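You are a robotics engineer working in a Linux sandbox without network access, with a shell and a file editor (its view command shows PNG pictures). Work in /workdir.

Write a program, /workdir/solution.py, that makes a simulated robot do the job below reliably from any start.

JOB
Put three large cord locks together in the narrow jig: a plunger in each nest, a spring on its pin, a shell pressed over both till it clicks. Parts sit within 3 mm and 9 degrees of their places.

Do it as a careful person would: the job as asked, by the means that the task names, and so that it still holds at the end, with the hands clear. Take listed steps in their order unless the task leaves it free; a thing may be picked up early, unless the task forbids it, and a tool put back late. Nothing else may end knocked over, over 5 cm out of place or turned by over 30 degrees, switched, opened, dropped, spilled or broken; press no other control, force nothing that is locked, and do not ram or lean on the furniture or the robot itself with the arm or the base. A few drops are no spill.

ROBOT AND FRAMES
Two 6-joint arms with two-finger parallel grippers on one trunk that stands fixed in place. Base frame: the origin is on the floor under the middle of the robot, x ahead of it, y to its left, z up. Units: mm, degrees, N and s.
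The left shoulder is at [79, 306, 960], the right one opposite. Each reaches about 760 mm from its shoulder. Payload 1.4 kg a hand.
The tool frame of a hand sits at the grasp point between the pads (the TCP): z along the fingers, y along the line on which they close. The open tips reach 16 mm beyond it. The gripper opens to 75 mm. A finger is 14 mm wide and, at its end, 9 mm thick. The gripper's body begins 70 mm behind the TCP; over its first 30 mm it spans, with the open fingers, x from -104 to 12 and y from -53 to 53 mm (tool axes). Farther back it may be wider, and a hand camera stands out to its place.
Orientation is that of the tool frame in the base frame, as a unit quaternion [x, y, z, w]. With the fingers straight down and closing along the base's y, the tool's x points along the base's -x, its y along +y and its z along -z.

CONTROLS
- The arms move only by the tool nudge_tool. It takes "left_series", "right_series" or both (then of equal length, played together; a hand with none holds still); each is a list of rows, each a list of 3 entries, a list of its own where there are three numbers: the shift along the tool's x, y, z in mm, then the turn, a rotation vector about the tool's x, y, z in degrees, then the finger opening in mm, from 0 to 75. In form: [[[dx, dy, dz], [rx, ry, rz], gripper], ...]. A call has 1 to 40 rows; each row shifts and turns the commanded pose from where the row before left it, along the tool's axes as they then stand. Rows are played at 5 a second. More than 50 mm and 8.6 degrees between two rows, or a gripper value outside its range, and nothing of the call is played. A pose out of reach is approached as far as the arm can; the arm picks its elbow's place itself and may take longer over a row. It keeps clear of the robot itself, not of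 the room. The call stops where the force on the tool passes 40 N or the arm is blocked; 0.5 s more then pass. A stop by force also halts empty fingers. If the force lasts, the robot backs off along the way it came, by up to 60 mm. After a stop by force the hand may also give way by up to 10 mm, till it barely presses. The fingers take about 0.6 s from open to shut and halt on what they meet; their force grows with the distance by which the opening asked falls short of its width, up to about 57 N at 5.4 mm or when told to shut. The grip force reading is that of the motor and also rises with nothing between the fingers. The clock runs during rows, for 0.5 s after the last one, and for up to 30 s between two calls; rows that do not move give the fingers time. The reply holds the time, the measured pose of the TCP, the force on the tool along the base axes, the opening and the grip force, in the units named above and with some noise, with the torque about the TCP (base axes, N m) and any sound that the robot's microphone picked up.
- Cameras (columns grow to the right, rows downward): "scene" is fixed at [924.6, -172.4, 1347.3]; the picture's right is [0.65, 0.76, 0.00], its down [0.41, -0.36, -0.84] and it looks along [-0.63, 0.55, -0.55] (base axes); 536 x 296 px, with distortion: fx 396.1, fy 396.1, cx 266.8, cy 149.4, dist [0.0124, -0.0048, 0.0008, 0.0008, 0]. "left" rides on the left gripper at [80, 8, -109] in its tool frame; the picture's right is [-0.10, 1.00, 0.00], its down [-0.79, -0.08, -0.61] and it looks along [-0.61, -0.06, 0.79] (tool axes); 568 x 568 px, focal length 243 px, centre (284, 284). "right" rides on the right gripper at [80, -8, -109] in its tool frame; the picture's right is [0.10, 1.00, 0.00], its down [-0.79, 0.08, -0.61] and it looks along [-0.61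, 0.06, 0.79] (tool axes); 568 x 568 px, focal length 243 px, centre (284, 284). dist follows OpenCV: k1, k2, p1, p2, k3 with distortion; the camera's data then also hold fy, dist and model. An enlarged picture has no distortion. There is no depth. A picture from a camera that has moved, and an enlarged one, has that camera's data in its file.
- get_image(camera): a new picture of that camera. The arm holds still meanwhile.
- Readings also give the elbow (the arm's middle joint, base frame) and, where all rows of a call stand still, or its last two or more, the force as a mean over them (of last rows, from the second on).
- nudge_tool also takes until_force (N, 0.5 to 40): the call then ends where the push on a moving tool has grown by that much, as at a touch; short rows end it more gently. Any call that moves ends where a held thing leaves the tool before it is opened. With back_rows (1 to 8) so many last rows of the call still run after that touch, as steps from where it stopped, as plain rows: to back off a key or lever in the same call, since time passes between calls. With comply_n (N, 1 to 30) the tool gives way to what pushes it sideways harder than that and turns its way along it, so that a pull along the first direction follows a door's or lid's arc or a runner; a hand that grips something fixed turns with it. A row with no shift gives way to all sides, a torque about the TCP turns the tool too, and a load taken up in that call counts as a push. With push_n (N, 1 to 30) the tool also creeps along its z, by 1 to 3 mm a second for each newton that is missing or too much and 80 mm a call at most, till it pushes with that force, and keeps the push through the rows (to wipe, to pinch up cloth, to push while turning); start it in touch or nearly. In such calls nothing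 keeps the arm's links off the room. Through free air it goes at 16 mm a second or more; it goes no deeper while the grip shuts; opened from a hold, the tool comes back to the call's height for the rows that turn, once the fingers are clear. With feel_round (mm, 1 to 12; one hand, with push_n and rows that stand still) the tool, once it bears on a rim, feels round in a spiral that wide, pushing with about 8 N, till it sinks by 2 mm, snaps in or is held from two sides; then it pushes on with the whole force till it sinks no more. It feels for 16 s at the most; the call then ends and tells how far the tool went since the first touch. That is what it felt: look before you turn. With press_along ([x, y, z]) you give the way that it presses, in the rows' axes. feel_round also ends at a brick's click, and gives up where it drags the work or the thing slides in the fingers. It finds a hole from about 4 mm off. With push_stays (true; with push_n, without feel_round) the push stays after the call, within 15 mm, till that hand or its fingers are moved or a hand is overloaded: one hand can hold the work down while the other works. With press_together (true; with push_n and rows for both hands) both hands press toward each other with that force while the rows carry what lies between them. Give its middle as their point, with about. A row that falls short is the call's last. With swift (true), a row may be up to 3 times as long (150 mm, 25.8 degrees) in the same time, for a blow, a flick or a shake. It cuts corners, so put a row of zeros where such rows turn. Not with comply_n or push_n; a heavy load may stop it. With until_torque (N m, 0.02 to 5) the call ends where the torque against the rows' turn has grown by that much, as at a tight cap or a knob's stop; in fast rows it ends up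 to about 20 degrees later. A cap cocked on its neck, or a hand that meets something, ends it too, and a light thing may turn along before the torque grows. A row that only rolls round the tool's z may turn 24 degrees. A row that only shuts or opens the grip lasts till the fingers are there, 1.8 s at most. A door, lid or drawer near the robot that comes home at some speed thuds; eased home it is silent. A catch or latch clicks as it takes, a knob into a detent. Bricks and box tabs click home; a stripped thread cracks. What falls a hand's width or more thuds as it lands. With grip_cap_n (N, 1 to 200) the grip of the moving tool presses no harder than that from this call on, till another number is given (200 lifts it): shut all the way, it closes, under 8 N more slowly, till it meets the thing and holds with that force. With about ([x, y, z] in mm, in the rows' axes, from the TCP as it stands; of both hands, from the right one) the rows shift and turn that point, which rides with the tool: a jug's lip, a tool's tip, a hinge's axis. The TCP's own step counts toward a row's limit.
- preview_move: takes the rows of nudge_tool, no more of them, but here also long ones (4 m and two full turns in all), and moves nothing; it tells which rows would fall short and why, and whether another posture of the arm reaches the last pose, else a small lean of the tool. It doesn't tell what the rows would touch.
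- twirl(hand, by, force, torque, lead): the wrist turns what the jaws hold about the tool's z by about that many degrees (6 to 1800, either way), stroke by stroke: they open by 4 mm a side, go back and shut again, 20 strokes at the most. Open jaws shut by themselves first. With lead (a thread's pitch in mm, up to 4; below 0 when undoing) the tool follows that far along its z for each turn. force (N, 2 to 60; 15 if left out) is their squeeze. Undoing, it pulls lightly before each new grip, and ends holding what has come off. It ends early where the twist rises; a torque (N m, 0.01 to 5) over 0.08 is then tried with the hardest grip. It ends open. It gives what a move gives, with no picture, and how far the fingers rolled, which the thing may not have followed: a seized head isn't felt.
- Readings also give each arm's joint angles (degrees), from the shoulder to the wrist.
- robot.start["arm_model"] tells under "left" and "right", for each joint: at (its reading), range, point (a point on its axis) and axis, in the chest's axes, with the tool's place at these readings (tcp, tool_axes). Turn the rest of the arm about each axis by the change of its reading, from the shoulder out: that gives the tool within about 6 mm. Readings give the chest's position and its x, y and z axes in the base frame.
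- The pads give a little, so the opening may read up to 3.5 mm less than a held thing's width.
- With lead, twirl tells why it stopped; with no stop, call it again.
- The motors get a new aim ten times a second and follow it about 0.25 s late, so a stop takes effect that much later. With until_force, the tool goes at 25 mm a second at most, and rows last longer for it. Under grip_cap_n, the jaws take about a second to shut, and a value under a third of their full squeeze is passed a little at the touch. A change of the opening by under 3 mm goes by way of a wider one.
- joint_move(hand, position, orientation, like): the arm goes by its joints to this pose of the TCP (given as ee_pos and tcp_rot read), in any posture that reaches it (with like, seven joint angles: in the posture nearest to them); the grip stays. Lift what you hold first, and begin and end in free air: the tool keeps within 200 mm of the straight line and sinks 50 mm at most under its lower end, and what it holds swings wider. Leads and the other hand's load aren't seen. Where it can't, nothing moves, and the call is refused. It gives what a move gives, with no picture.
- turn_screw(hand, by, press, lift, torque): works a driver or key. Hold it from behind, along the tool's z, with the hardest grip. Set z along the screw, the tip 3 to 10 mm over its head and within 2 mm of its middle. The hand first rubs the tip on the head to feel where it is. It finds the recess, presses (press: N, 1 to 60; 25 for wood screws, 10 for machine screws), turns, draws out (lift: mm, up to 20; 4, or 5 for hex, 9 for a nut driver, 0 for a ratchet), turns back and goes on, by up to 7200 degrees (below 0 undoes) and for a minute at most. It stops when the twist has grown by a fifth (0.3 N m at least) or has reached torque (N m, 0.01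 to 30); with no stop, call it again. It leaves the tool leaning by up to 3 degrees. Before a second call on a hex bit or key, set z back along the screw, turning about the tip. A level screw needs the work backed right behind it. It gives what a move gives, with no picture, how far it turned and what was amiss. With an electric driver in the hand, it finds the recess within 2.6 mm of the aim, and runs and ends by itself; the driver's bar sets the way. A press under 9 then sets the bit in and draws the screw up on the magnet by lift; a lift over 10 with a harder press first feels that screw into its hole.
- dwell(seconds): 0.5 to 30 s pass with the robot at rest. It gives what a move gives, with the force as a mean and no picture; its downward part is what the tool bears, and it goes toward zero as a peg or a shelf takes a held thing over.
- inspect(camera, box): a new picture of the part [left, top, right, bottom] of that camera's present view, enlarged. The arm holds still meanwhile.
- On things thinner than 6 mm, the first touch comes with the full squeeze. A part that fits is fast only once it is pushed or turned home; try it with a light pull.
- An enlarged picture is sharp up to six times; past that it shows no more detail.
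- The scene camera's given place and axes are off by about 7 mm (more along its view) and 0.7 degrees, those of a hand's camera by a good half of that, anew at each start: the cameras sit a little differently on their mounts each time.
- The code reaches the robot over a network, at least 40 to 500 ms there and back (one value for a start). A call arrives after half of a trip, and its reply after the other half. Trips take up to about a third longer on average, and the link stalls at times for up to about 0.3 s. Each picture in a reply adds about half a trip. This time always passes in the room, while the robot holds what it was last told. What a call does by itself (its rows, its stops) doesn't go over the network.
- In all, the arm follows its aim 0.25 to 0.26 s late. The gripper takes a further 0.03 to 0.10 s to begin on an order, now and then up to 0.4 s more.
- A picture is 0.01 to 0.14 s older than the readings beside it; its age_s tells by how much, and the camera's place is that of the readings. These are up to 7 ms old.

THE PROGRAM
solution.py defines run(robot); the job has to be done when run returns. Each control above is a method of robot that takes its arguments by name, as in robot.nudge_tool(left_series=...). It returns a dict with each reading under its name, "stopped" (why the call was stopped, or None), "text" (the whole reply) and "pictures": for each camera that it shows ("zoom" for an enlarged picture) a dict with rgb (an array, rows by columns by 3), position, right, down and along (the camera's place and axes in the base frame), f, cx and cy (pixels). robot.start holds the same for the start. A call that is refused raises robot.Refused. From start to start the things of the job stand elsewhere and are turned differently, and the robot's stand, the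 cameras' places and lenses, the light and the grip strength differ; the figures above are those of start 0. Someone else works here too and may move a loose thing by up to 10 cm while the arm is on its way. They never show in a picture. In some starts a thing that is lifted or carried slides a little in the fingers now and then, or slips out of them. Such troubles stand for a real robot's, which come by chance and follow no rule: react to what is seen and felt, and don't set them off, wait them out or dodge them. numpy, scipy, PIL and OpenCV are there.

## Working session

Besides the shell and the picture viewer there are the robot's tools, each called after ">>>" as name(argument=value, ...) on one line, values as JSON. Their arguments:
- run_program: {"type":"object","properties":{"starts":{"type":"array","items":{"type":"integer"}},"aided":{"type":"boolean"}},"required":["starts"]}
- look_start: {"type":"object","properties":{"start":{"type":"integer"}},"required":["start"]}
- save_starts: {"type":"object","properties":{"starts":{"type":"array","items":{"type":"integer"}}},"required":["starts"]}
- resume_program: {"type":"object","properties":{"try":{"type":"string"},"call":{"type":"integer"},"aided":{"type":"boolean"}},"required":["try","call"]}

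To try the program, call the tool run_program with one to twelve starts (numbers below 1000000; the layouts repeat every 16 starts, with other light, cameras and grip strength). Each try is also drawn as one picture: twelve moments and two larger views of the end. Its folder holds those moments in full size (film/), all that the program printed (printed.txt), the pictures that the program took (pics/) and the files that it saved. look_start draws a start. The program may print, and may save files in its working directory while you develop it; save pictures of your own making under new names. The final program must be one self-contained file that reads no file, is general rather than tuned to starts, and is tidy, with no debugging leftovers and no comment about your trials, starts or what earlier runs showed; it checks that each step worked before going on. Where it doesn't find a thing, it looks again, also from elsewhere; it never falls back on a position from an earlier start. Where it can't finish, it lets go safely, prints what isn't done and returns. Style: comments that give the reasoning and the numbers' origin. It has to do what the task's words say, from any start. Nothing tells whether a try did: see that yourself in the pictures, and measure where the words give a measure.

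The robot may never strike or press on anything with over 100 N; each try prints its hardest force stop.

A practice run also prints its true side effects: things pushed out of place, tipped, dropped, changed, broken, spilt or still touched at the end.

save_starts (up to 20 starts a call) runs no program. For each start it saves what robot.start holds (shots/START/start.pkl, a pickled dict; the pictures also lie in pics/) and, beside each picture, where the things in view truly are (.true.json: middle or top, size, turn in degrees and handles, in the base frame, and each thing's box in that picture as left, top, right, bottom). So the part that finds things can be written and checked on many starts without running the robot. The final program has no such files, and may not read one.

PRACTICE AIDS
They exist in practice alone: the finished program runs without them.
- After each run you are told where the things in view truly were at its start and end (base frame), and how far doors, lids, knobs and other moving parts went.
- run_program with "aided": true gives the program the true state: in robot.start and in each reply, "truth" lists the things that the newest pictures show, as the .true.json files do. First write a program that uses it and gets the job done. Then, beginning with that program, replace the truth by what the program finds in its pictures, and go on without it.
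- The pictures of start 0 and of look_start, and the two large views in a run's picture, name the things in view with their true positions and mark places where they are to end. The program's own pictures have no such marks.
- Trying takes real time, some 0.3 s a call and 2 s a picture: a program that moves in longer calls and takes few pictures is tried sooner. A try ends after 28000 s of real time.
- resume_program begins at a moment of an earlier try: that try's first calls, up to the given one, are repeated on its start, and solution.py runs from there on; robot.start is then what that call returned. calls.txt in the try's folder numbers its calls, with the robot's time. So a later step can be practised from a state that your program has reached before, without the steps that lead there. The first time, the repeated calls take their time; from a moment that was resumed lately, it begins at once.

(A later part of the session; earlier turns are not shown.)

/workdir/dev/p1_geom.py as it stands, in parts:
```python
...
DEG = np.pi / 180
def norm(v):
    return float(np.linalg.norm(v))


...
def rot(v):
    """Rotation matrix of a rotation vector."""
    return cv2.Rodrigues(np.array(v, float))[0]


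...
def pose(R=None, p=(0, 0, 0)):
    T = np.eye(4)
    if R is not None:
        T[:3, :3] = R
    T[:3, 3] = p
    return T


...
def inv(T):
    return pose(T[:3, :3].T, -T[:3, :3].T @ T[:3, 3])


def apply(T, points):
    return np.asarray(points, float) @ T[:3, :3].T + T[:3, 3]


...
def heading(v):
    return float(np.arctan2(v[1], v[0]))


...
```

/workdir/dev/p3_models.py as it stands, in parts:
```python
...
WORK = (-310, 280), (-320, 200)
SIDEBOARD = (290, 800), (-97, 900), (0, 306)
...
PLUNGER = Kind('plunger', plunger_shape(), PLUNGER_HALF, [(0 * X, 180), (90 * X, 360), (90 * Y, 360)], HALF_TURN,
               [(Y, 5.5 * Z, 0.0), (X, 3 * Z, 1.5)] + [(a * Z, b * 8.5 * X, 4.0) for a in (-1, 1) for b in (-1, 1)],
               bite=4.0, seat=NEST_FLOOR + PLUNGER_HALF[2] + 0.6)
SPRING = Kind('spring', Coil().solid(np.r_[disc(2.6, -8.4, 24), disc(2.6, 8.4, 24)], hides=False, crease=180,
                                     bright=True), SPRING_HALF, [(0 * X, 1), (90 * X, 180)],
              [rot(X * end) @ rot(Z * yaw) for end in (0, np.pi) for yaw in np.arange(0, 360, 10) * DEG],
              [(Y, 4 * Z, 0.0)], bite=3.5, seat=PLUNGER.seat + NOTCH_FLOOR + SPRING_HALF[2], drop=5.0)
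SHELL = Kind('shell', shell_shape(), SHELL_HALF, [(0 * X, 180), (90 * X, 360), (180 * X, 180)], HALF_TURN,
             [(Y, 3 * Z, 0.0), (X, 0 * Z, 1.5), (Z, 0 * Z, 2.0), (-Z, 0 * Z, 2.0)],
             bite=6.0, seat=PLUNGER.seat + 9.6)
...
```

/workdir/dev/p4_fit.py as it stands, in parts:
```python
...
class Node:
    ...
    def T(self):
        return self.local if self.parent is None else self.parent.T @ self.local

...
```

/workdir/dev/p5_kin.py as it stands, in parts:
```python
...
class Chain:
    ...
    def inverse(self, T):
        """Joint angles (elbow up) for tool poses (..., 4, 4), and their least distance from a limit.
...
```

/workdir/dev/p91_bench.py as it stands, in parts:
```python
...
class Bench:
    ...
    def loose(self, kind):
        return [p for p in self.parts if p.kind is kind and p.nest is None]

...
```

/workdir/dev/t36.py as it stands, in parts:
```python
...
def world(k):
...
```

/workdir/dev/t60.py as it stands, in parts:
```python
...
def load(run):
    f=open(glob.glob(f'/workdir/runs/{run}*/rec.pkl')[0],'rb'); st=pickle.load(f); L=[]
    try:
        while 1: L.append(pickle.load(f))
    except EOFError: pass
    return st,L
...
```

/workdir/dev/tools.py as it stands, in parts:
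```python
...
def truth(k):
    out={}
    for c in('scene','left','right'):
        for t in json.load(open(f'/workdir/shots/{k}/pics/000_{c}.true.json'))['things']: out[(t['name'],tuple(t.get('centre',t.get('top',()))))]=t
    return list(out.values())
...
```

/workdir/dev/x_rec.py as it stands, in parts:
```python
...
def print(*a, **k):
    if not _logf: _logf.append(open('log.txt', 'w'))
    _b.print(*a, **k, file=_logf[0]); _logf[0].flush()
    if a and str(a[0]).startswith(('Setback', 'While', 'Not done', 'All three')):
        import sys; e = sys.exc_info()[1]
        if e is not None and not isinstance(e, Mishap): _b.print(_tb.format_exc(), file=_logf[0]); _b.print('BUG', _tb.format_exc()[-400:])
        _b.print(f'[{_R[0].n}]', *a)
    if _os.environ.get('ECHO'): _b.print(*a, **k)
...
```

```bash
cd /workdir/dev; cat p8_find.py; cat env.py; cat x_exp.py e20.py mk.sh lg.sh
```

```text
# ----------------------------------------------------------------------------
# Finding the board and the jig.
# ----------------------------------------------------------------------------
def colours(rgb):
    """Soft masks: the green mat, the brown board and the dark grey of the jig."""
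    r, g, b = (cv2.GaussianBlur(rgb.astype(np.float32), (0, 0), 0.7) + 5).transpose(2, 0, 1)
    light = (r + g + b) / 3
    green = np.clip(((g - r) / light - 0.10) / 0.12, 0, 1)
    brown = np.clip(((r - g) / light - 0.08) / 0.10, 0, 1) * np.clip(((g - b) / light + 0.02) / 0.08, 0, 1)
    grey = (np.clip((0.30 - (np.abs(g - r) + np.abs(g - b)) / light) / 0.12, 0, 1)
            * np.clip((170 - light) / 40, 0, 1))
    return green, brown, grey


def slab_guesses(view, inner, outer, z, half, count):
    """Poses on the table of a rectangle, z high, that has the colour `inner` with `outer` round it."""
    cell, reach = 5.0, 130
    steps = np.arange(-reach, reach + 1) * cell
    guesses, scores = [], []
    size = (2 * np.round(np.array(half) / cell) + 1).astype(int)
    for yaw in np.arange(0, 180, 4) * DEG:
        # Squares round the middle of the arms' common reach, along the rectangle's own axes.
        points = apply(pose(rot(Z * yaw), [450, 0, z]), grid(steps, steps, [0.0])).reshape(len(steps), -1, 3)
        uv = view.project(points)
        a, b = (view.sample(m, uv) * view.inside(uv) for m in (inner, outer))
        within, around = ([cv2.boxFilter(m, -1, tuple(int(n) for n in s[::-1]), normalize=False) for m in (a, b)]
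                          for s in (size, size + 6))
        rim = np.prod(size + 6) - np.prod(size)
        score = within[0] / np.prod(size) + (0.5 * (around[1] - within[1]) - (around[0] - within[0])) / rim
        for i, j in zip(*np.nonzero((score == cv2.dilate(score, np.ones((9, 9)))) & (score > 0.3))):
            guesses.append([*points[i, j, :2], yaw / DEG * 2])
            scores.append(score[i, j])
    if not guesses:
        return []
    guesses = np.array(guesses)
    return [pose(rot(Z * guesses[k, 2] / 2 * DEG), [*guesses[k, :2], 0])
            for k in peaks(guesses, np.array(scores), 30, count)]


def slide_fit(view, body, span, span_deg, others=()):
    """Search round a body's pose on its level with the camera held still, then fit it. Returns its support."""
    view, start, cov = view.frozen(), body.T, spread([20, 20, 0.01], [0.01, 0.01, 10])
    # Over more than about 35 mm the body's looks change too much for one search.
    count, results = int(span / 36) + 1, [(0.0, start)]
    for x, y in grid(*[(2 * np.arange(count) + 1 - count) * span / count] * 2):
        body.reset(shift(x, y, 0) @ start, cov)
        probe, first, reach = Probe(view, body, others, 2, 3.0), body.T, 1.15 * span / count
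        if probe.n < max(0.25 * probe.whole, 20):
            continue
        centre = first[:3, 3]
        step = max(1.5 / view.scale(centre), reach / 12)
        moves = grid(*[np.arange(-reach, reach + 0.1, step)] * 2, np.linspace(-span_deg, span_deg, 13) * DEG)
        R = Rotation.from_rotvec(moves[:, 2:] * Z).as_matrix().transpose(0, 2, 1)
        pick = np.linspace(0, probe.n - 1, 120).astype(int)
        scores = view.match((probe.points[pick] - centre) @ R + centre + (moves * [1, 1, 0])[:, None],
                            probe.directions[pick] @ R, max(1, round(0.7 * step * view.scale(centre))))
        for k in peaks(moves * [1, 1, 100], scores, 2.5 * step, 3):
            body.reset(nudged(first, np.r_[moves[k, :2], 0, 0, 0, moves[k, 2]]), cov)
            results.append((mean_support(fit([(view, body)], others, (2.5, 1.5, 1), 4.0)), body.T))
    support, T = max(results, key=lambda r: r[0])
    body.reset(T, cov)
    return support


# ----------------------------------------------------------------------------
# Finding the parts.
# ----------------------------------------------------------------------------
class Part(Node):
    def __init__(self, kind, T, cov, parent=None):
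        super().__init__(T, kind.shape, cov, parent)
        self.kind = kind
        self.nest = None                      # its number, once the part is in one
        self.home = False                     # it sits there as it should
        self.clicked = False
        self.doubt = 0.0                      # a cost that lets other parts go first


def lying_spread(kind, R, mm, deg):
    """How a resting part may differ from a guess: only an upright shell can rock, in its own plane."""
    cov = spread([mm, mm, 0.3], [0.5, 0.5, 0.01 if kind is SPRING and abs(R[2, 2]) > 0.5 else deg])
    if kind is SHELL and abs(R[2, 1]) < 0.5:
        cov[3:, 3:] += np.outer(R[:, 1], R[:, 1]) * (6 * DEG) ** 2
    return cov


def whiteness(view):
    """Soft mask of white plastic. The mat is low in red and the board in blue."""
    if 'white' not in view.fields:
        level = cv2.GaussianBlur(view.rgb[..., ::2].min(2).astype(np.float32), (0, 0), 1)
        mat = colours(view.rgb)[0] > 0.5
        usual = np.median(level[mat]) if mat.mean() > 0.03 else 70
        view.fields['white'] = np.clip((level - 1.15 * usual - 15) / 30, 0, 1)
    return view.fields['white']


def coverage(view, part, mask, others):
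    """The mean of a mask over the part's visible bulk, and in a band round its outline."""
    points = apply(part.T, part.shape.corners[:, None] * np.array([0.45, 0.8])[:, None]).reshape(-1, 3)
    points = points[view.inside(view.project(points)) & ~view.blocked(points, others, part)]
    if len(points) < 12:
        return 0.0, 0.0
    hull = cv2.convexHull(view.project(apply(part.T, part.shape.corners)).astype(np.float32))[:, 0]
    band = hull + unit(hull - hull.mean(0)) * 3 * view.scale(part.T[:3, 3])
    return tuple(float(view.sample(mask, p[None]).mean()) for p in (view.project(points), band))


def judge(view, part, others):
    """How well a view bears a part out: as a share, and as mm of edge seen beyond what chance gives.

    The share is None if the view shows too little of the part.
    """
    probe = part.shape.probe(view, part, others, 4, 3.0)
    if probe.n < max(0.3 * probe.whole, 10) or not view.inside(view.project(apply(part.T, part.shape.corners))).all():
        return None, 0.0
    scale = view.scale(part.T[:3, 3])
    if part.kind is SPRING:
        inside, around = coverage(view, part, probe.view.tone[..., 0] / 100, others)
        share = probe.support() * np.clip((inside - around) / 0.45, 0, 1)
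    else:
        share = probe.support(max(1.0, 0.17 * scale)) * min(coverage(view, part, whiteness(view), others)[0] / 0.2, 1)
    return share, (share - 0.55) * probe.n * max(3.0 / scale, 0.25)


def guess_poses(view, pixel, kind):
    """Slide a kind's outline round a pixel in all its resting poses: the best (score, turn, pixel)."""
    eye, spot = view.cam.T[:3, 3], view.on_level(pixel, TABLE + 12)
    reach = max(0.8 * kind.half.max(), 9) * view.scale(spot)
    step = max(reach / 13, 1.5)
    shifts, guesses = grid(*[np.arange(-reach, reach, step)] * 2), []
    for rest, span in kind.rests:
        yaws, scores, middles = np.arange(0, span, 12 * DEG), [], []
        for yaw in yaws:
            T = pose(rot(Z * yaw) @ rest, spot)
            points, directions, _ = kind.shape.samples(apply(inv(T), eye), kind.half.max() / 6)
            points = apply(T, points)
            uv = view.project(points)
            across = unit(view.project(points + directions @ T[:3, :3].T) - uv)[:, ::-1] * [1, -1]
            seen = view.wires(T) if kind is SPRING else view
            score = seen.agreement(uv + shifts[:, None], across, max(round(0.7 * step), 1))
            scores.append(score.max())
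            middles.append(pixel + shifts[score.argmax()])
        guesses += [(scores[k], rot(Z * yaws[k]) @ rest, middles[k])
                    for k in peaks(yaws[:, None], np.array(scores), 30 * DEG, 4 if span > 4 else 2)]
    return [g for g in guesses if g[0] > 0.65 * max(g[0] for g in guesses)]


def identify(views, pixel, kinds, levels, others):
    """The part of these kinds that best explains the views round a pixel of the first, or None.

    levels(point, margin) gives the heights of the surfaces that a part may stand on near a point.
    """
    view, best, most = views[0], None, -5.0
    spot = view.on_level(pixel, TABLE + 12)
    blurs = np.array([1.2, 0.7, 0.4]) * np.clip(view.scale(spot), 2.5, 4)
    guesses = [(kind, *guess) for kind in kinds for guess in guess_poses(view, pixel, kind)]
    for kind, score, R, middle in guesses:
        for level in levels(spot, 18) if score > 0.5 * max(g[1] for g in guesses) else ():
            T = pose(R, view.on_level(middle, level + kind.height(R)))
            if level not in levels(T[:3, 3], 3):
                continue
            part = Part(kind, T, lying_spread(kind, R, 3, 10))
            pairs = [(v, part) for v in views]
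            restore = remember(n for n in free_nodes(pairs) if n is not part)
            fit(pairs, others, blurs, 3.0)
            shares, lengths = zip(*(judge(v, part, others) for v in views))
            restore()
            # Most parts stand upright: it takes 6 mm more of edge to believe otherwise.
            evidence = sum(lengths) - 6 * (R[2, 2] < 0.5)
            if (shares[0] or 0) > 0.66 and evidence > most:
                best, most, part.doubt = part, evidence, 12 * max(0.9 - shares[0], 0)
    return best


def find_parts(view, allowed, levels, known, furniture):
    """The parts in a view beside the known ones. allowed(points) tells where on the table they may be."""
    view, found = view.frozen(), []
    scale = view.scale(view.on_level(view.size / 2, TABLE))
    white = cv2.morphologyEx(whiteness(view), cv2.MORPH_OPEN, round_kernel(2 * scale))
    wiry = view.ripple(round_kernel(0.9 * scale)) * (1 - cv2.dilate(white, round_kernel(1.5 * scale)))
    for mask, size, kinds in ((white, 4, (PLUNGER, SHELL)), (wiry, 2, (SPRING,))):
        mask = cv2.GaussianBlur(mask, (0, 0), size * scale)
        pixels = np.argwhere(mask[::3, ::3] > 0.3)[:, ::-1] * 3
        spots = view.on_level(pixels, TABLE + 1)
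        keep = allowed(spots)
        keep[keep] = ~view.blocked(spots[keep])
        pixels = pixels[keep]

        def unexplained(part):
            hull = cv2.convexHull(view.project(apply(part.T, part.shape.corners)).astype(np.float32))
            return np.array([cv2.pointPolygonTest(hull, p, True) < -2.5 * scale for p in pixels.tolist()], bool)

        for part in (*known, *found):
            pixels = pixels[unexplained(part)]
        for _ in range(30):
            if not len(pixels):
                break
            pixel = pixels[mask[pixels[:, 1], pixels[:, 0]].argmax()]
            part = identify([view], pixel, kinds, levels, [*furniture, *known, *found])
            pixels = pixels[np.linalg.norm(pixels - pixel, axis=1) > 3.5 * size * scale]
            # What is mostly hidden behind another part may only have borrowed that one's edges.
            if part and allowed(part.T[None, :3, 3])[0] and not any(
                    p.shape.hides(apply(inv(p.T) @ part.T, part.shape.corners), apply(inv(p.T), view.cam.T[:3, 3]),
                                  1.0).mean() > 0.5 or norm(part.T[:3, 3] - p.T[:3, 3]) < 7 for p in (*known, *found)):
                found.append(part)
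                pixels = pixels[unexplained(part)]
    return found


def seek_in_plane(views, kind, T, frame, span, span_deg, others):
    """Find a part that may have slid and turned from T in the x-z plane of a frame, as between the pads.

    Returns the share of it that the views bear out, and its pose.
    """
    views, axes = [v.frozen() for v in views], np.kron(np.eye(2), frame[:3, :3])
    cov = axes @ spread([2, 0.5, 2], [2, 6, 2]) @ axes.T
    steps = np.linspace(-span, span, 2 * int(span) + 1)
    moves, turns = grid(steps, [0.0], steps) @ frame[:3, :3].T, np.arange(-span_deg, span_deg + 1, 6.0)
    scores = np.zeros((len(turns), len(moves)))
    for row, turn in zip(scores, turns):
        trial = Part(kind, screw(frame[:3, 1], T[:3, 3], turn * DEG) @ T, cov)
        for probe in (kind.shape.probe(v, trial, others, 2, 6.0) for v in views):
            if probe.n >= 10:
                row += probe.view.match(probe.points + moves[:, None], probe.directions,
                                        max(round(0.5 * probe.view.scale(T[:3, 3])), 1))
    guesses = np.c_[np.repeat(turns, len(moves)), np.tile(moves, (len(turns), 1))]
    best, most = (0.0, T), -np.inf
    for turn, *move in guesses[peaks(guesses, scores.ravel(), np.array([10, 2.5, 2.5, 2.5]), 5)]:
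        trial = Part(kind, shift(move) @ screw(frame[:3, 1], T[:3, 3], turn * DEG) @ T, cov)
        fit([(v, trial) for v in views], others, (4, 2, 1), 4.0)
        shares, lengths = zip(*(judge(v, trial, others) for v in views))
        if sum(lengths) > most:
            best, most = (next((s for s in shares if s is not None), 0.0), trial.T), sum(lengths)
    return best


def spring_shows(view, plunger, others):
    """Whether a spring stands on a plunger's pin; None if the view cannot tell.

    An empty notch looks much like wires, so only the spring's top counts, which stands clear of the pin.
    """
    side = unit(np.cross(plunger.T[:3, 2], plunger.T[:3, 3] - view.cam.T[:3, 3]))
    axis = apply(plunger.T, np.linspace(PIN_TIP + 2.5, NOTCH_FLOOR + 2 * SPRING_HALF[2] - 0.5, 9)[:, None] * Z)
    if view.blocked(axis, others).mean() > 0.3:
        return None
    points = axis + np.array([-1.5, 0, 1.5, -7, -6, 6, 7])[:, None, None] * side
    wires = view.sample(view.wires(plunger.T).tone[..., 0], view.project(points)).mean(1) / 100
    return bool(wires[:3].mean() - wires[3:].mean() > 0.3)

import glob as _g
for _f in sorted(_g.glob('/workdir/dev/p[0-9]*_*.py'))+['/workdir/dev/tools.py']:
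    exec(compile(open(_f).read(),_f,'exec'))
def _wrap(owner, name, before=None, after=None):
    g = owner if isinstance(owner, dict) else None
    f = g[name] if g else getattr(owner, name)
    def w(*a, **k):
        ctx = before(*a, **k) if before else None
        t0 = _time.process_time(); r = f(*a, **k)
        if after: after(r, ctx, _time.process_time() - t0, *a, **k)
        return r
    if g: g[name] = w
    else: setattr(owner, name, w)
_J = [None]
def _nm(b):
    B = _J[0].bench
    return b.kind.name[:2] if isinstance(b, Part) else 'jig' if b is B.jig else 'brd' if b is B.board else 'fng'
def _jig(T):
    return apply(inv(_J[0].bench.jig.T), T[:3, 3]).round(1)
def _part(p):
    return f'{p.kind.name} {_jig(p.T)} up {p.T[2, :3].round(1)} doubt {p.doubt:.1f} nest {p.nest} home {p.home}'
def _obs(r, ctx, t, sights, others=(), **k):
    bodies = list(dict.fromkeys(b for _, b, _ in sights)); views = list(dict.fromkeys(v for v, _, _ in sights))
    arm = _J[0].arm
    print('    obs', _R[0].n, ' '.join(_nm(b) + ('o' if v.size[1] > 400 else 's') + ('-' if x is None else f'{x * 100:.0f}') for (v, b, _), x in zip(sights, r)),
          *[f'| {_nm(b)} {showgap(b.local, b.prior)}' for b in bodies if isinstance(b, Part) and (norm(gap(b.local, b.prior)[:3]) > 0.8 or norm(gap(b.local, b.prior)[3:]) > 2 * DEG)],
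          *[f'| tool {showgap(a.tool.T, a.tool.prior)}' for a in _J[0].bench.arms if norm(gap(a.tool.T, a.tool.prior)[:3]) > 1.5])
    shot(_R[0].n, sorted(views, key=lambda v: -v.size[1]), bodies)
_wrap(globals(), 'observe', after=_obs)
_wrap(globals(), 'seek_in_plane', after=lambda r, c, t, views, kind, T, frame, *a: print('    seek', kind.name, round(r[0], 2), miss(pose(frame[:3, :3], T[:3, 3]), r[1] @ inv(T) @ pose(frame[:3, :3], T[:3, 3])).round(1), f'cpu {t:.1f}'))
def _spr(r, c, t, view, plunger, others):
    side = unit(np.cross(plunger.T[:3, 2], plunger.T[:3, 3] - view.cam.T[:3, 3])); axis = apply(plunger.T, np.linspace(15.45, 19.64, 9)[:, None] * Z)
    w = view.sample(view.wires(plunger.T).tone[..., 0], view.project(axis + np.array([-1.5, 0, 1.5, -7, -6, 6, 7])[:, None, None] * side)).mean(1) / 100
    print('    spring?', r, w.round(2))
_wrap(globals(), 'spring_shows', after=_spr)
_wrap(globals(), 'best_order', after=lambda r, c, t, b: print('order', [k.name[:2] + str(n) for k, n in r], f'cpu {t:.0f}'))
_wrap(Bench, 'fix', after=lambda r, c, t, s, arm: print('   fix', _R[0].n, arm.hand, round(r, 2)))
_wrap(Bench, 'survey', after=lambda r, c, t, s: print('survey', _R[0].n, s.jig.T[:3, 3].round(), 'board', _jig(s.board.T), 'leaflet', _jig(s.leaflet.T), f'cpu {t:.0f}'))
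_wrap(Bench, 'track', lambda s: (s.board.T, s.leaflet.T), lambda r, c, t, s: [print('   MOVED', n, showgap(b.T, T)) for n, b, T in zip(('board', 'leaflet'), (s.board, s.leaflet), c) if not np.allclose(b.T, T)])
def _note(r, old, t, s, view):
    print('  note', _R[0].n, f'cpu {t:.0f}', 'unsure', s.unsure)
    for p in old:
        if p not in s.parts: print('   gone', _part(p))
    for p in s.parts:
        if p not in old: print('   found', _part(p))
    cv2.imwrite(f'n{_R[0].n:04d}.jpg', draw(view, s.things)[..., ::-1])
_wrap(Bench, 'note', lambda s, v: list(s.parts), _note)
_wrap(Bench, 'review', lambda s, n: print(f'review t={_R[0].t:.0f}'))
_wrap(Bench, 'examine', after=lambda r, c, t, s, nest, arm=None: print('  examine', _R[0].n, nest, [(p.kind.name, p.home, p.clicked, str(miss(s.jig.T @ shift((nest - 1) * NEST_PITCH, 0, p.kind.seat), p.T)[:3].round(1))) for p in s.parts if p.nest == nest]))
def _gr(g, c, t, s, parts, grudge):
    if g is None: return print('  NO GRASP', s.last.min())
    T = g.part.T @ g.grip
    print(f'  grasp {g.arm.hand} cost {g.cost:.1f} (seat {s.last.min():.1f}) {_jig(g.part.T)} axis {g.axis.round(1)} tilt {np.arccos(-T[2, 2]) / DEG:.0f} rough {g.rough} cpu {t:.0f}')
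_wrap(Planner, 'grasp', after=_gr)
_wrap(Planner, 'target', after=lambda r, c, t, s, arm, part, sc: print(f'  target t={_R[0].t:.0f} final {r[1]} {_jig(r[0])} up {r[0][2, :3].round(1)} tilt {np.arccos(-(r[0] @ inv(part.local))[2, 2]) / DEG:.0f} cpu {t:.0f}'))
_wrap(Job, 'fetch', lambda s, kind, nest: print(f'FETCH {kind.name} {nest} t={_R[0].t:.0f} call {_R[0].n}'))
_wrap(Job, 'confirm', after=lambda r, c, t, s, part: print('  confirm', _R[0].n, _part(r), 'moved', gap(r.T, part.T)[:3].round(1)))
_wrap(Job, 'put_away', lambda s: print('  PUT AWAY'))
_wrap(Arm, 'grip', after=lambda r, c, t, s, o: print('   grip', _R[0].n, round(o, 1), s.width, s.sounds[-1] if s.sounds[-1] != 'None' else ''))
_wrap(Arm, 'bear_down', after=lambda r, c, t, s, a, b: print('   bear', _R[0].n, b, s.force, s.sounds[-1]))
_wrap(Arm, 'sink', after=lambda r, c, t, s, d: print('   sink', _R[0].n, round(d, 1), s.force, s.sounds[-1]))
_ap = Job.approach
def _approach(s, goal, point, axes, stages, leeway, look):
    arm, key = s.arm, stages[:3][-1][0]
    def lk(stage):
        look(stage); h = stages[stage][0]; A = arm.raked(goal(key), point, h - key) if h > key else goal(h); F = pose(axes(), apply(A, point))
        print(f'   at {h:.1f} miss', miss(F, arm.tool.T @ inv(A) @ F).round(1), f'side {arm.aside(A, point):.1f} F{arm.force[2]:.0f} n{_N[0]}', arm.sounds[-1] if arm.sounds[-1] != 'None' else ''); _N[0] = 0
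    _N[0] = 0
    r = _ap(s, goal, point, axes, stages, leeway, lk)
    if not r: print('   BLOCKED')
    return r
Job.approach = _approach
_N = [0]
_wrap(Arm, 'follow', lambda *a, **k: _N.__setitem__(0, _N[0] + 1))
def begin(robot, old=None):
    _R[0] = Rec(robot, old); _J[0] = Job(_R[0]); return _J[0]
def run(robot, old=None):
    job = begin(robot, old); job.work(); job.finish()
    print('END', _R[0].n, _R[0].t); _b.print('calls', _R[0].n, 'time', _R[0].t, 'setbacks', dict(job.setbacks))
#!/bin/bash
# usage: mk.sh eN.py  -> experiment build ; mk.sh -> final build
cd /workdir/dev
if [ -n "$1" ]; then cat p[0-9]*_*.py x_rec.py x_exp.py "$@" > ../solution.py; else cat p[0-9]*_*.py > ../solution.py; fi
python -m py_compile ../solution.py
#!/bin/bash
# usage: lg.sh 019_start0 [width] -> compact log
cat /workdir/runs/$1*/log.txt | sed 's/np.float64//g; s/np.True_/T/g; s/np.False_/F/g; s/\[ */[/g; s/  */ /g; s/-0\. /0 /g; s/-0\.\]/0]/g; s/\([0-9]\)\. /\1 /g; s/\([0-9]\)\.\]/\1]/g; s/ \]/]/g' | cut -c1-${2:-170}
```

```bash
cd /workdir/dev; (OMP_NUM_THREADS=1 timeout 560 python t36.py 0 1 2 3 4 5 6 7 > /tmp/pa.txt 2>&1 &) ; OMP_NUM_THREADS=1 timeout 560 python t36.py 8 9 10 11 12 13 14 15 > /tmp/pb.txt 2>&1; cat /tmp/pa.txt /tmp/pb.txt
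```

```text
0: l0p0h0l1l2p1p2h1h2 [2s] pl0:ly 21/21 c2 | sp0:lx 18/18 c0 | sh0:ly 24/24 c1 | pl1:lx 39/39 c8 [13s] | pl2:lx 9/9 c9 [14s] | sp1:ly 18/18 c0 | sp2:lx 18/18 c0 | sh1:ly 27/27 c3 | sh2:lx 21/21 c8 | 
1: l0p0h0l1l2p1p2h1h2 [1s] pl0:ly 33/33 c0 | sp0:ly 18/18 c0 | sh0:ly 24/24 c1 | pl1:ly 33/33 c2 | pl2:ly 36/36 c2 | sp1:ly 24/24 c0 | sp2*R:ly 37/16 c41 [13s] | sp2:lx 36/36 c1 | sh1:ly 30/30 c1 | sh2:ly 36/36 c6 | 
2: l0p0h0l1l2p1p2h1h2 [1s] pl0:ly 36/36 c0 | sp0:ly 18/18 c0 | sh0:ly 21/21 c1 | pl1:ly 18/18 c2 | pl2:lx 36/36 c6 | sp1:lx 30/30 c0 | NO PLAN spring 2 last 0.0 | sh1:ly 30/30 c1 | sh2:ly 36/36 c2 | 
3: l0p0h0l1l2p1p2h1h2 [1s] pl0:rx 33/33 c5 | sp0:lx 18/18 c0 | sh0:ly 24/24 c1 | pl1:rx 33/33 c6 | pl2*:ry 51/39 c11 [21s] | pl2:ly 36/36 c1 | sp1:ly 24/24 c0 | sp2:rx 42/42 c1 | sh1:ly 24/24 c3 | sh2:rx 39/39 c6 | 
4: l0p0h0l1l2p1p2h1h2 [1s] pl0:ly 27/27 c2 | sp0:lx 27/27 c0 | sh0:ly 27/27 c3 | pl1*:rx 39/39 c10 [19s] | pl1:ly 39/39 c1 | NO PLAN plunger 2 last inf | sp1:ly 42/42 c1 | sp2:ry 51/51 c7 | sh1:ly 51/51 c4 | sh2:rx 51/51 c11 | 
5: l2p2h2l1p1h1l0p0h0 [1s] NO PLAN plunger 2 last inf | sp2:lx 51/51 c3 | sh2*:ry 45/45 c12 [11s] | sh2:ly 54/54 c7 | pl1:ly 51/51 c2 | sp1:ly 39/39 c3 | sh1*:ly 18/18 c6 [11s] | sh1:ly 42/42 c2 | pl0R:ly 27/27 c22 [20s] | NO PLAN spring 0 last 0.0 | sh0:lx 42/42 c7 | 
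6: l2p2h2l1p1h1l0p0h0 [1s] pl2:ly 51/51 c4 | sp2:ly 48/48 c1 | sh2:rx 39/39 c6 | pl1:ly 33/33 c2 | sp1:ly 33/33 c0 | sh1*:ry 33/33 c8 [12s] | sh1:ly 33/33 c1 | pl0*:ry 30/30 c6 [17s] | pl0:ly 18/18 c0 | sp0:lx 33/33 c4 | sh0*R:lx 18/18 c22 [20s] | sh0*R:lx 18/18 c20 [16s] | sh0*R:lx 18/18 c20 [18s] | sh0*R:lx 18/18 c20 [18s] | sh0*R:lx 18/18 c20 [17s] | LOOP | 
7: l0p0h0l1l2p1p2h1h2 [1s] pl0:ry 45/45 c2 | sp0:rx 39/39 c1 | sh0:ry 48/48 c3 | pl1:ry 33/33 c2 | pl2*R:lx 24/24 c21 [28s] | pl2*R:lx 24/24 c21 [24s] | pl2*R:lx 24/24 c21 [25s] | pl2*R:lx 24/24 c21 [22s] | pl2*R:lx 24/24 c21 [24s] | LOOP | sp1:rx 33/33 c1 | sp2:ry 24/24 c2 | sh1:ry 36/36 c4 | sh2:rx 48/48 c6 | 
8: l0p0h0l1l2p1p2h1h2 [2s] pl0:ly 21/21 c0 | sp0:lx 18/18 c0 | sh0:ly 27/27 c1 | pl1:ly 18/18 c2 | pl2:rx 39/39 c6 | sp1:ly 18/18 c0 | sp2:ly 33/33 c2 | sh1:ly 33/33 c1 | sh2:rx 42/42 c8 | 
9: l0p0h0l1l2p1p2h1h2 [1s] pl0:ly 21/21 c0 | sp0:ly 18/18 c0 | sh0:ly 30/30 c4 | pl1:ly 27/27 c2 | pl2*:rz 48/42 c23 [18s] | pl2:ly 51/39 c5 | sp1:lx 27/27 c0 | sp2:ly 39/39 c1 | sh1:lx 39/39 c6 | sh2*R:lz 45/45 c28 [16s] | sh2*R:lx 12/12 c21 [14s] | sh2*R:lx 12/12 c21 [16s] | sh2*R:lx 12/12 c21 [15s] | sh2*R:lx 12/12 c21 [16s] | LOOP | 
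10: l2p2h2l1p1h1l0p0h0 [1s] pl2:ly 48/48 c4 | sp2:rx 48/48 c2 | sh2:rx 42/42 c6 | pl1:ly 33/33 c1 | sp1:lx 33/33 c0 | sh1:rx 33/33 c6 | pl0:rx 30/30 c7 | sp0:rx 42/42 c3 | sh0*R:lz 9/9 c20 [18s] | sh0*R:lz 18/18 c20 [15s] | sh0*R:lx 36/36 c20 [17s] | sh0*R:lx 30/30 c20 [18s] | sh0*R:lx 30/30 c20 [15s] | LOOP | 
11: l0p0h0l1l2p1p2h1h2 [1s] pl0:ly 27/27 c4 | sp0:ly 9/9 c1 | sh0:ly 30/30 c4 | pl1:ly 24/24 c4 | pl2:lx 18/18 c5 | sp1:ly 18/18 c2 | sp2:lx 15/15 c2 | sh1:ly 33/33 c6 | sh2*R:lz 27/27 c25 [14s] | sh2*R:lz 18/18 c22 [17s] | sh2*R:lz 18/18 c22 [21s] | sh2*R:lz 18/18 c22 [16s] | sh2*R:lz 18/18 c22 [18s] | LOOP | 
12: l0p0h0l1l2p1p2h1h2 [1s] pl0:lx 27/27 c5 | sp0:lx 30/30 c0 | sh0:lx 27/27 c5 | pl1:lx 33/33 c7 | pl2*R:ly 51/51 c22 [22s] | pl2:lx 42/42 c6 | sp1:ly 36/36 c0 | sp2:lx 42/42 c1 | sh1:lx 33/33 c8 | sh2*R:lx 27/27 c25 [16s] | sh2*R:lx 27/27 c23 [15s] | sh2*R:lx 27/27 c23 [14s] | sh2*R:lx 27/27 c23 [16s] | sh2*R:lx 27/27 c23 [13s] | LOOP | 
13: l0p0h0l1l2p1p2h1h2 [1s] pl0:ly 18/18 c0 | sp0:ly 18/18 c0 | sh0:ly 33/33 c1 | pl1:ly 6/6 c4 | pl2:lx 9/9 c9 [18s] | sp1:lx 24/24 c0 | sp2:ly 33/33 c4 | sh1:ly 24/24 c3 | sh2:lx 24/24 c5 | 
14: l0p0h0l1l2p1p2h1h2 [1s] pl0:ly 24/24 c0 | sp0:ly 18/18 c0 | sh0:ly 27/27 c1 | pl1*:ly 18/18 c12 [16s] | pl1:ly 48/42 c4 | pl2R:lx 9/9 c20 [19s] | sp1:lx 18/18 c0 | sp2:lx 36/36 c4 | sh1:ly 30/30 c1 | sh2:ly 24/24 c3 | 
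15: l2p2h2l1p1h1l0p0h0 [1s] pl2:ly 48/48 c2 | sp2:lx 48/48 c2 | sh2:ly 48/48 c3 | pl1:ly 33/33 c0 | sp1:ry 45/45 c1 | sh1:ly 30/30 c2 | pl0*R:ry 49/46 c22 [18s] | pl0:ly 30/30 c0 | sp0:ry 42/42 c6 | sh0:rx 36/36 c8 | 
```

```bash
cd /workdir/dev; cat > t70.py <<'EOF'
from t36 import *
def plan(k):
    job=world(k); B=job.bench; S=0.62; img=np.full((int(900*S),int(760*S),3),255,np.uint8)
    def px(p): p=np.asarray(p); return np.stack([(p[...,0]-120)*S,(620-p[...,1])*S],-1).round().astype(np.int32)
    def poly(T,x,y,c): cv2.polylines(img,[px(apply(T,[[x[0],y[0],0],[x[1],y[0],0],[x[1],y[1],0],[x[0],y[1],0]]))],True,c,1)
    J=B.jig.T; poly(J,(-105,105),(-26,26),(0,0,0)); poly(B.board.T,(-110,110),(-64,64),(0,90,160)); poly(B.leaflet.T,(-210,210),(-96,96),(200,0,0)); poly(J,*WORK,(0,160,0)); poly(J,*SIDEBOARD[:2],(120,120,120))
    for a in B.arms:
        for r in (600,700): cv2.circle(img,tuple(map(int,px(a.chain.points[0]))),int(r*S),(200,200,200) if r==600 else (160,160,255),1)
    for n in range(3): cv2.putText(img,str(n),tuple(map(int,px(apply(J,[(n-1)*68.5,12,0])))),0,0.4,(0,0,0))
    for p in B.parts:
        h=cv2.convexHull(px(apply(p.T,p.shape.corners))); c=(0,0,255) if p.T[2,2]<0.5 else {PLUNGER:(160,0,160),SPRING:(0,120,0),SHELL:(160,120,0)}[p.kind]
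        cv2.fillPoly(img,[h],c)
        if p.kind is SPRING: cv2.circle(img,tuple(map(int,px(p.T[:3,3]))),5,c,1)
    cv2.circle(img,tuple(map(int,px(B.scene.node.T[:3,3]))),5,(0,0,0),-1)
    cv2.putText(img,f'L{k}',(5,20),0,0.7,(0,0,0),2)
    return img
ks=list(map(int,sys.argv[1:])); im=[plan(k) for k in ks]
cv2.imwrite('../pics/m.png',np.vstack([np.hstack(im[i:i+4]) for i in range(0,len(im),4)]))
EOF
OMP_NUM_THREADS=1 python t70.py 1 2 4 5 6 7 9 10 11 12 14 15
```

```text
(no output)
```

View /workdir/pics/m.png

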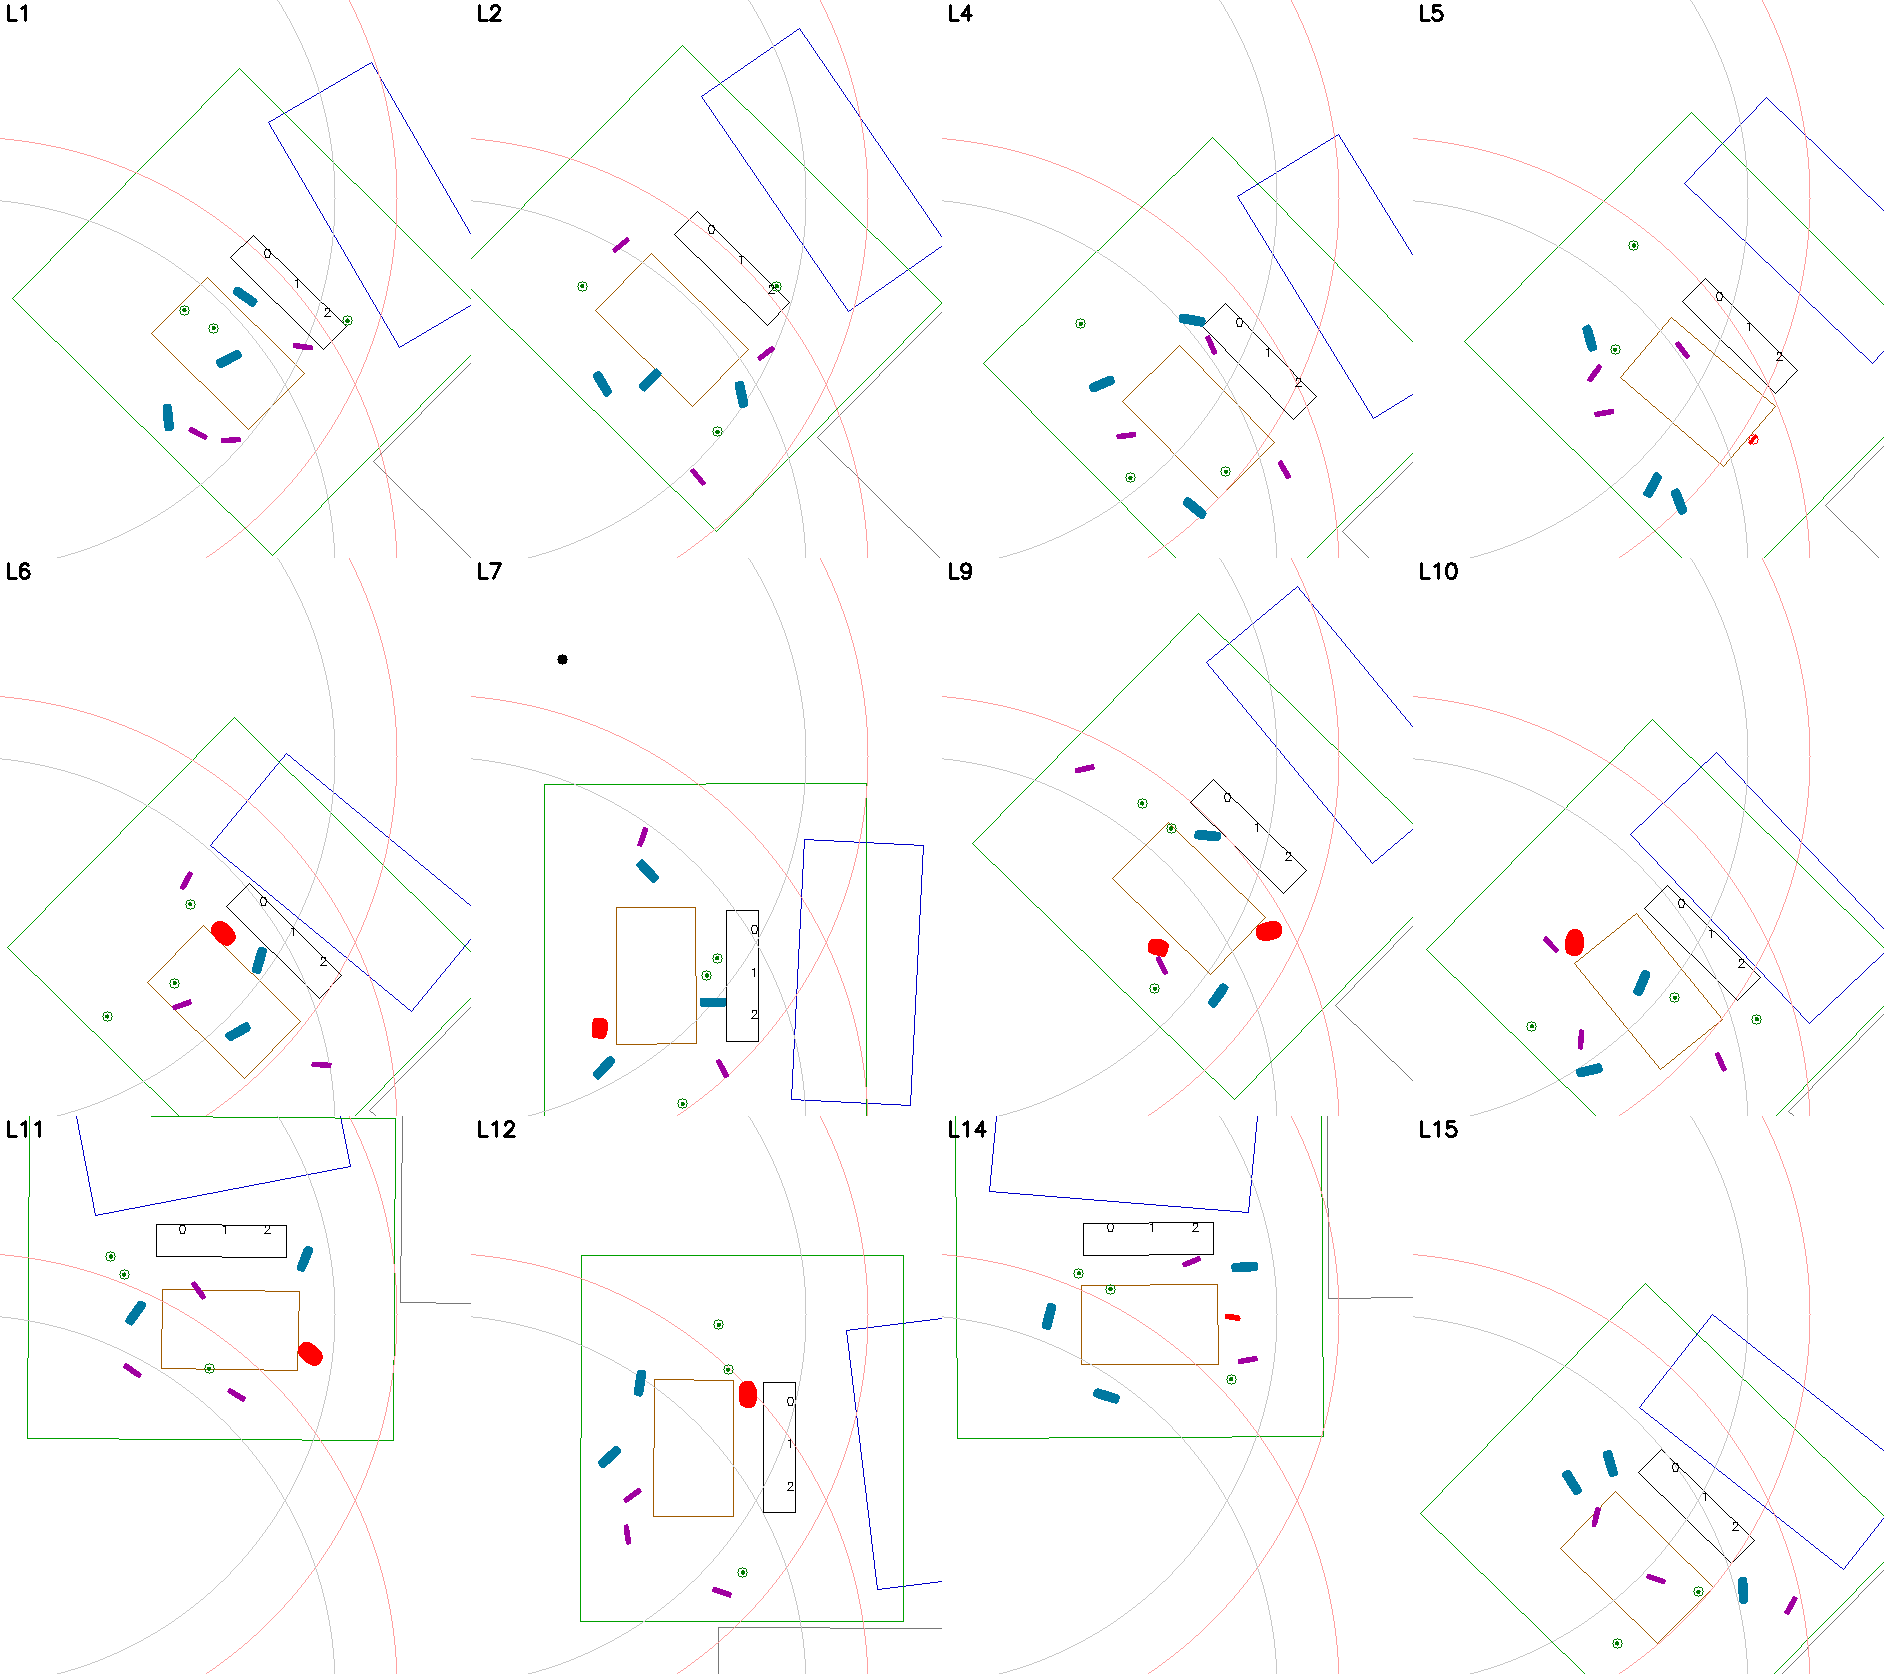

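```bash
cd /workdir/dev; cat > t71.py <<'EOF'
from t36 import *
np.set_printoptions(precision=1,suppress=True,linewidth=200)
for k in (1,2,5):
    job=world(k); B=job.bench
    for p in B.loose(SPRING):
        print(k,'jig',apply(inv(B.jig.T),p.T[:3,3]),'board',apply(inv(B.board.T),p.T[:3,3]),'axis',B.board.T[:3,:3].T@p.T[:3,2],[ (round(norm((p.T[:3,3]-a.chain.points[0])[:2])), round((heading(p.T[:3,3]-a.chain.points[0])-heading(B.jig.T[:3,0]))/DEG)) for a in B.arms])
a=B.arms[0]; print(a.chain.limits/DEG, a.chain.flat, a.chain.points[0], norm(a.chain.tool[:3,3]-a.chain.wrist), apply(inv(a.chain.tool),a.chain.wrist))
# reach vs tilt
for z in (745,770):
  for tl in range(-40,71,10):
    rs=np.arange(150,760,5); T=np.array([pose(np.c_[-X,Y,-Z]@rot(-Y*tl*DEG),[60+r,300,z]) for r in rs]); T[:,:3,3]-=T[:,:3,2]*16
    q,room=a.chain.inverse(T)
    ok=(room>3*DEG); ok2=ok&(q[:,2]>30*DEG); ok3=ok&(q[:,2]>50*DEG)
    print(z,tl,[(rs[o].min(),rs[o].max()) if o.any() else None for o in (ok,ok2,ok3)])
EOF
OMP_NUM_THREADS=1 python t71.py | sed 's/np.int64//g'; grep -h "spring" ../shots/5/pics/*scene*.true.json | head -0; python - <<'EOF'
import pickle
TR=pickle.load(open('/workdir/dev/truth.pkl','rb'))
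for k in (1,2,5):
    for t in TR[k]:
        if 'spring' in t['name']: print(k,t)
EOF
```

```text
1 jig [ -45.3 -125.9   17.4] board [-46.   12.8  17.4] axis [ 0. -0.  1.] [(454, 17), (562, 89)]
1 jig [ -99.  -138.6   17.4] board [-99.7   0.   17.4] axis [ 0. -0.  1.] [(399, 18), (551, 94)]
1 jig [99.7 34.6  8.4] board [ 98.9 173.4   8.4] axis [ 0. -0.  1.] [(650, 27), (739, 78)]
2 jig [-152.  -190.2    8.4] board [-152.9  -51.8    8.4] axis [ 0. -0.  1.] [(277, 14), (518, 107)]
2 jig [ 168.3 -203.6    8.4] board [167.4 -64.9   8.4] axis [ 0. -0.  1.] [(591, 5), (509, 71)]
2 jig [71.4 30.4  8.4] board [ 70.3 169.1   8.4] axis [ 0. -0.  1.] [(570, 30), (718, 84)]
5 jig [-128.  -157.7    8.4] board [-145.6  -35.     8.4] axis [ 0. -0.  1.] [(455, 12), (525, 88)]
5 jig [-224.9  -17.     8.4] board [-232.   112.4    8.4] axis [ 0. -0.  1.] [(422, 35), (669, 96)]
5 jig [ 132.2 -103.9    2.6] board [117.8  -0.4   2.6] axis [-0. -1. -0.] [(721, 12), (643, 64)]
[[-148.  173.]
 [ -88.  118.]
 [   2.  175.]
 [ -88.   88.]
 [   2.  178.]
 [-118.  118.]] [(19.962439828701402+959.8j), (19.97063608809168+1223.8026133919172j), (-40.08086434681582+1468.8253006995174j), (-40.03102453440122+1542.8154222591197j)] [ 60.1 299.9 918.9] 171.98276828938174 [ -43.9   -0.  -166.3]
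745 -40 [((150), (285)), ((150), (285)), ((150), (285))]
745 -30 [((150), (340)), ((150), (340)), ((150), (340))]
745 -20 [((150), (395)), ((150), (395)), ((150), (380))]
745 -10 [((150), (445)), ((150), (440)), ((150), (420))]
745 0 [((150), (490)), ((150), (485)), ((150), (465))]
745 10 [((150), (535)), ((150), (530)), ((150), (505))]
745 20 [((160), (580)), ((160), (575)), ((160), (555))]
745 30 [((205), (625)), ((205), (620)), ((205), (595))]
745 40 [((250), (665)), ((250), (660)), ((250), (640))]
745 50 [((285), (700)), ((285), (695)), ((285), (675))]
745 60 [((345), (730)), ((345), (725)), ((345), (705))]
745 70 [((450), (750)), ((450), (745)), ((450), (725))]
770 -40 [((150), (275)), ((150), (275)), ((150), (275))]
770 -30 [((150), (330)), ((150), (330)), ((150), (330))]
770 -20 [((150), (385)), ((150), (385)), ((150), (380))]
770 -10 [((150), (440)), ((150), (440)), ((150), (415))]
770 0 [((150), (485)), ((150), (480)), ((150), (460))]
770 10 [((150), (530)), ((150), (525)), ((150), (505))]
770 20 [((150), (575)), ((150), (570)), ((150), (550))]
770 30 [((195), (620)), ((195), (615)), ((195), (595))]
770 40 [((245), (665)), ((245), (660)), ((245), (640))]
770 50 [((290), (700)), ((290), (695)), ((290), (675))]
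770 60 [((320), (735)), ((320), (730)), ((320), (710))]
770 70 [((425), (755)), ((425), (750)), ((425), (730))]
1 {'name': 'large lock spring', 'centre': [465.0, 88.0, 757.0], 'size': [5.0, 5.0, 17.0], 'yaw': -67.0, 'tilt': 0, 'foot_top_z': [749.0, 766.0]}
1 {'name': 'large lock spring', 'centre': [418.0, 117.0, 757.0], 'size': [5.0, 5.0, 17.0], 'yaw': 120.0, 'tilt': 0, 'foot_top_z': [749.0, 766.0]}
1 {'name': 'large lock spring', 'centre': [681.0, 99.0, 748.0], 'size': [5.0, 5.0, 17.0], 'yaw': -80.0, 'tilt': 0, 'foot_top_z': [740.0, 757.0]}
2 {'name': 'large lock spring', 'centre': [309.0, 153.0, 748.0], 'size': [5.0, 5.0, 17.0], 'yaw': -46.0, 'tilt': 0, 'foot_top_z': [740.0, 757.0]}
2 {'name': 'large lock spring', 'centre': [526.0, -83.0, 748.0], 'size': [5.0, 5.0, 17.0], 'yaw': -174.0, 'tilt': 0, 'foot_top_z': [740.0, 757.0]}
2 {'name': 'large lock spring', 'centre': [623.0, 151.0, 748.0], 'size': [5.0, 5.0, 17.0], 'yaw': 137.0, 'tilt': 0, 'foot_top_z': [740.0, 757.0]}
5 {'name': 'large lock spring', 'centre': [455.0, 53.0, 748.0], 'size': [5.0, 5.0, 17.0], 'yaw': -23.0, 'tilt': 0, 'foot_top_z': [740.0, 757.0]}
5 {'name': 'large lock spring', 'centre': [486.0, 221.0, 748.0], 'size': [5.0, 5.0, 17.0], 'yaw': -178.0, 'tilt': 0, 'foot_top_z': [740.0, 757.0]}
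5 {'name': 'large lock spring', 'centre': [677.0, -93.0, 742.0], 'size': [5.0, 5.0, 17.0], 'yaw': -132.0, 'tilt': 90, 'foot_top_z': [739.0, 746.0]}
```

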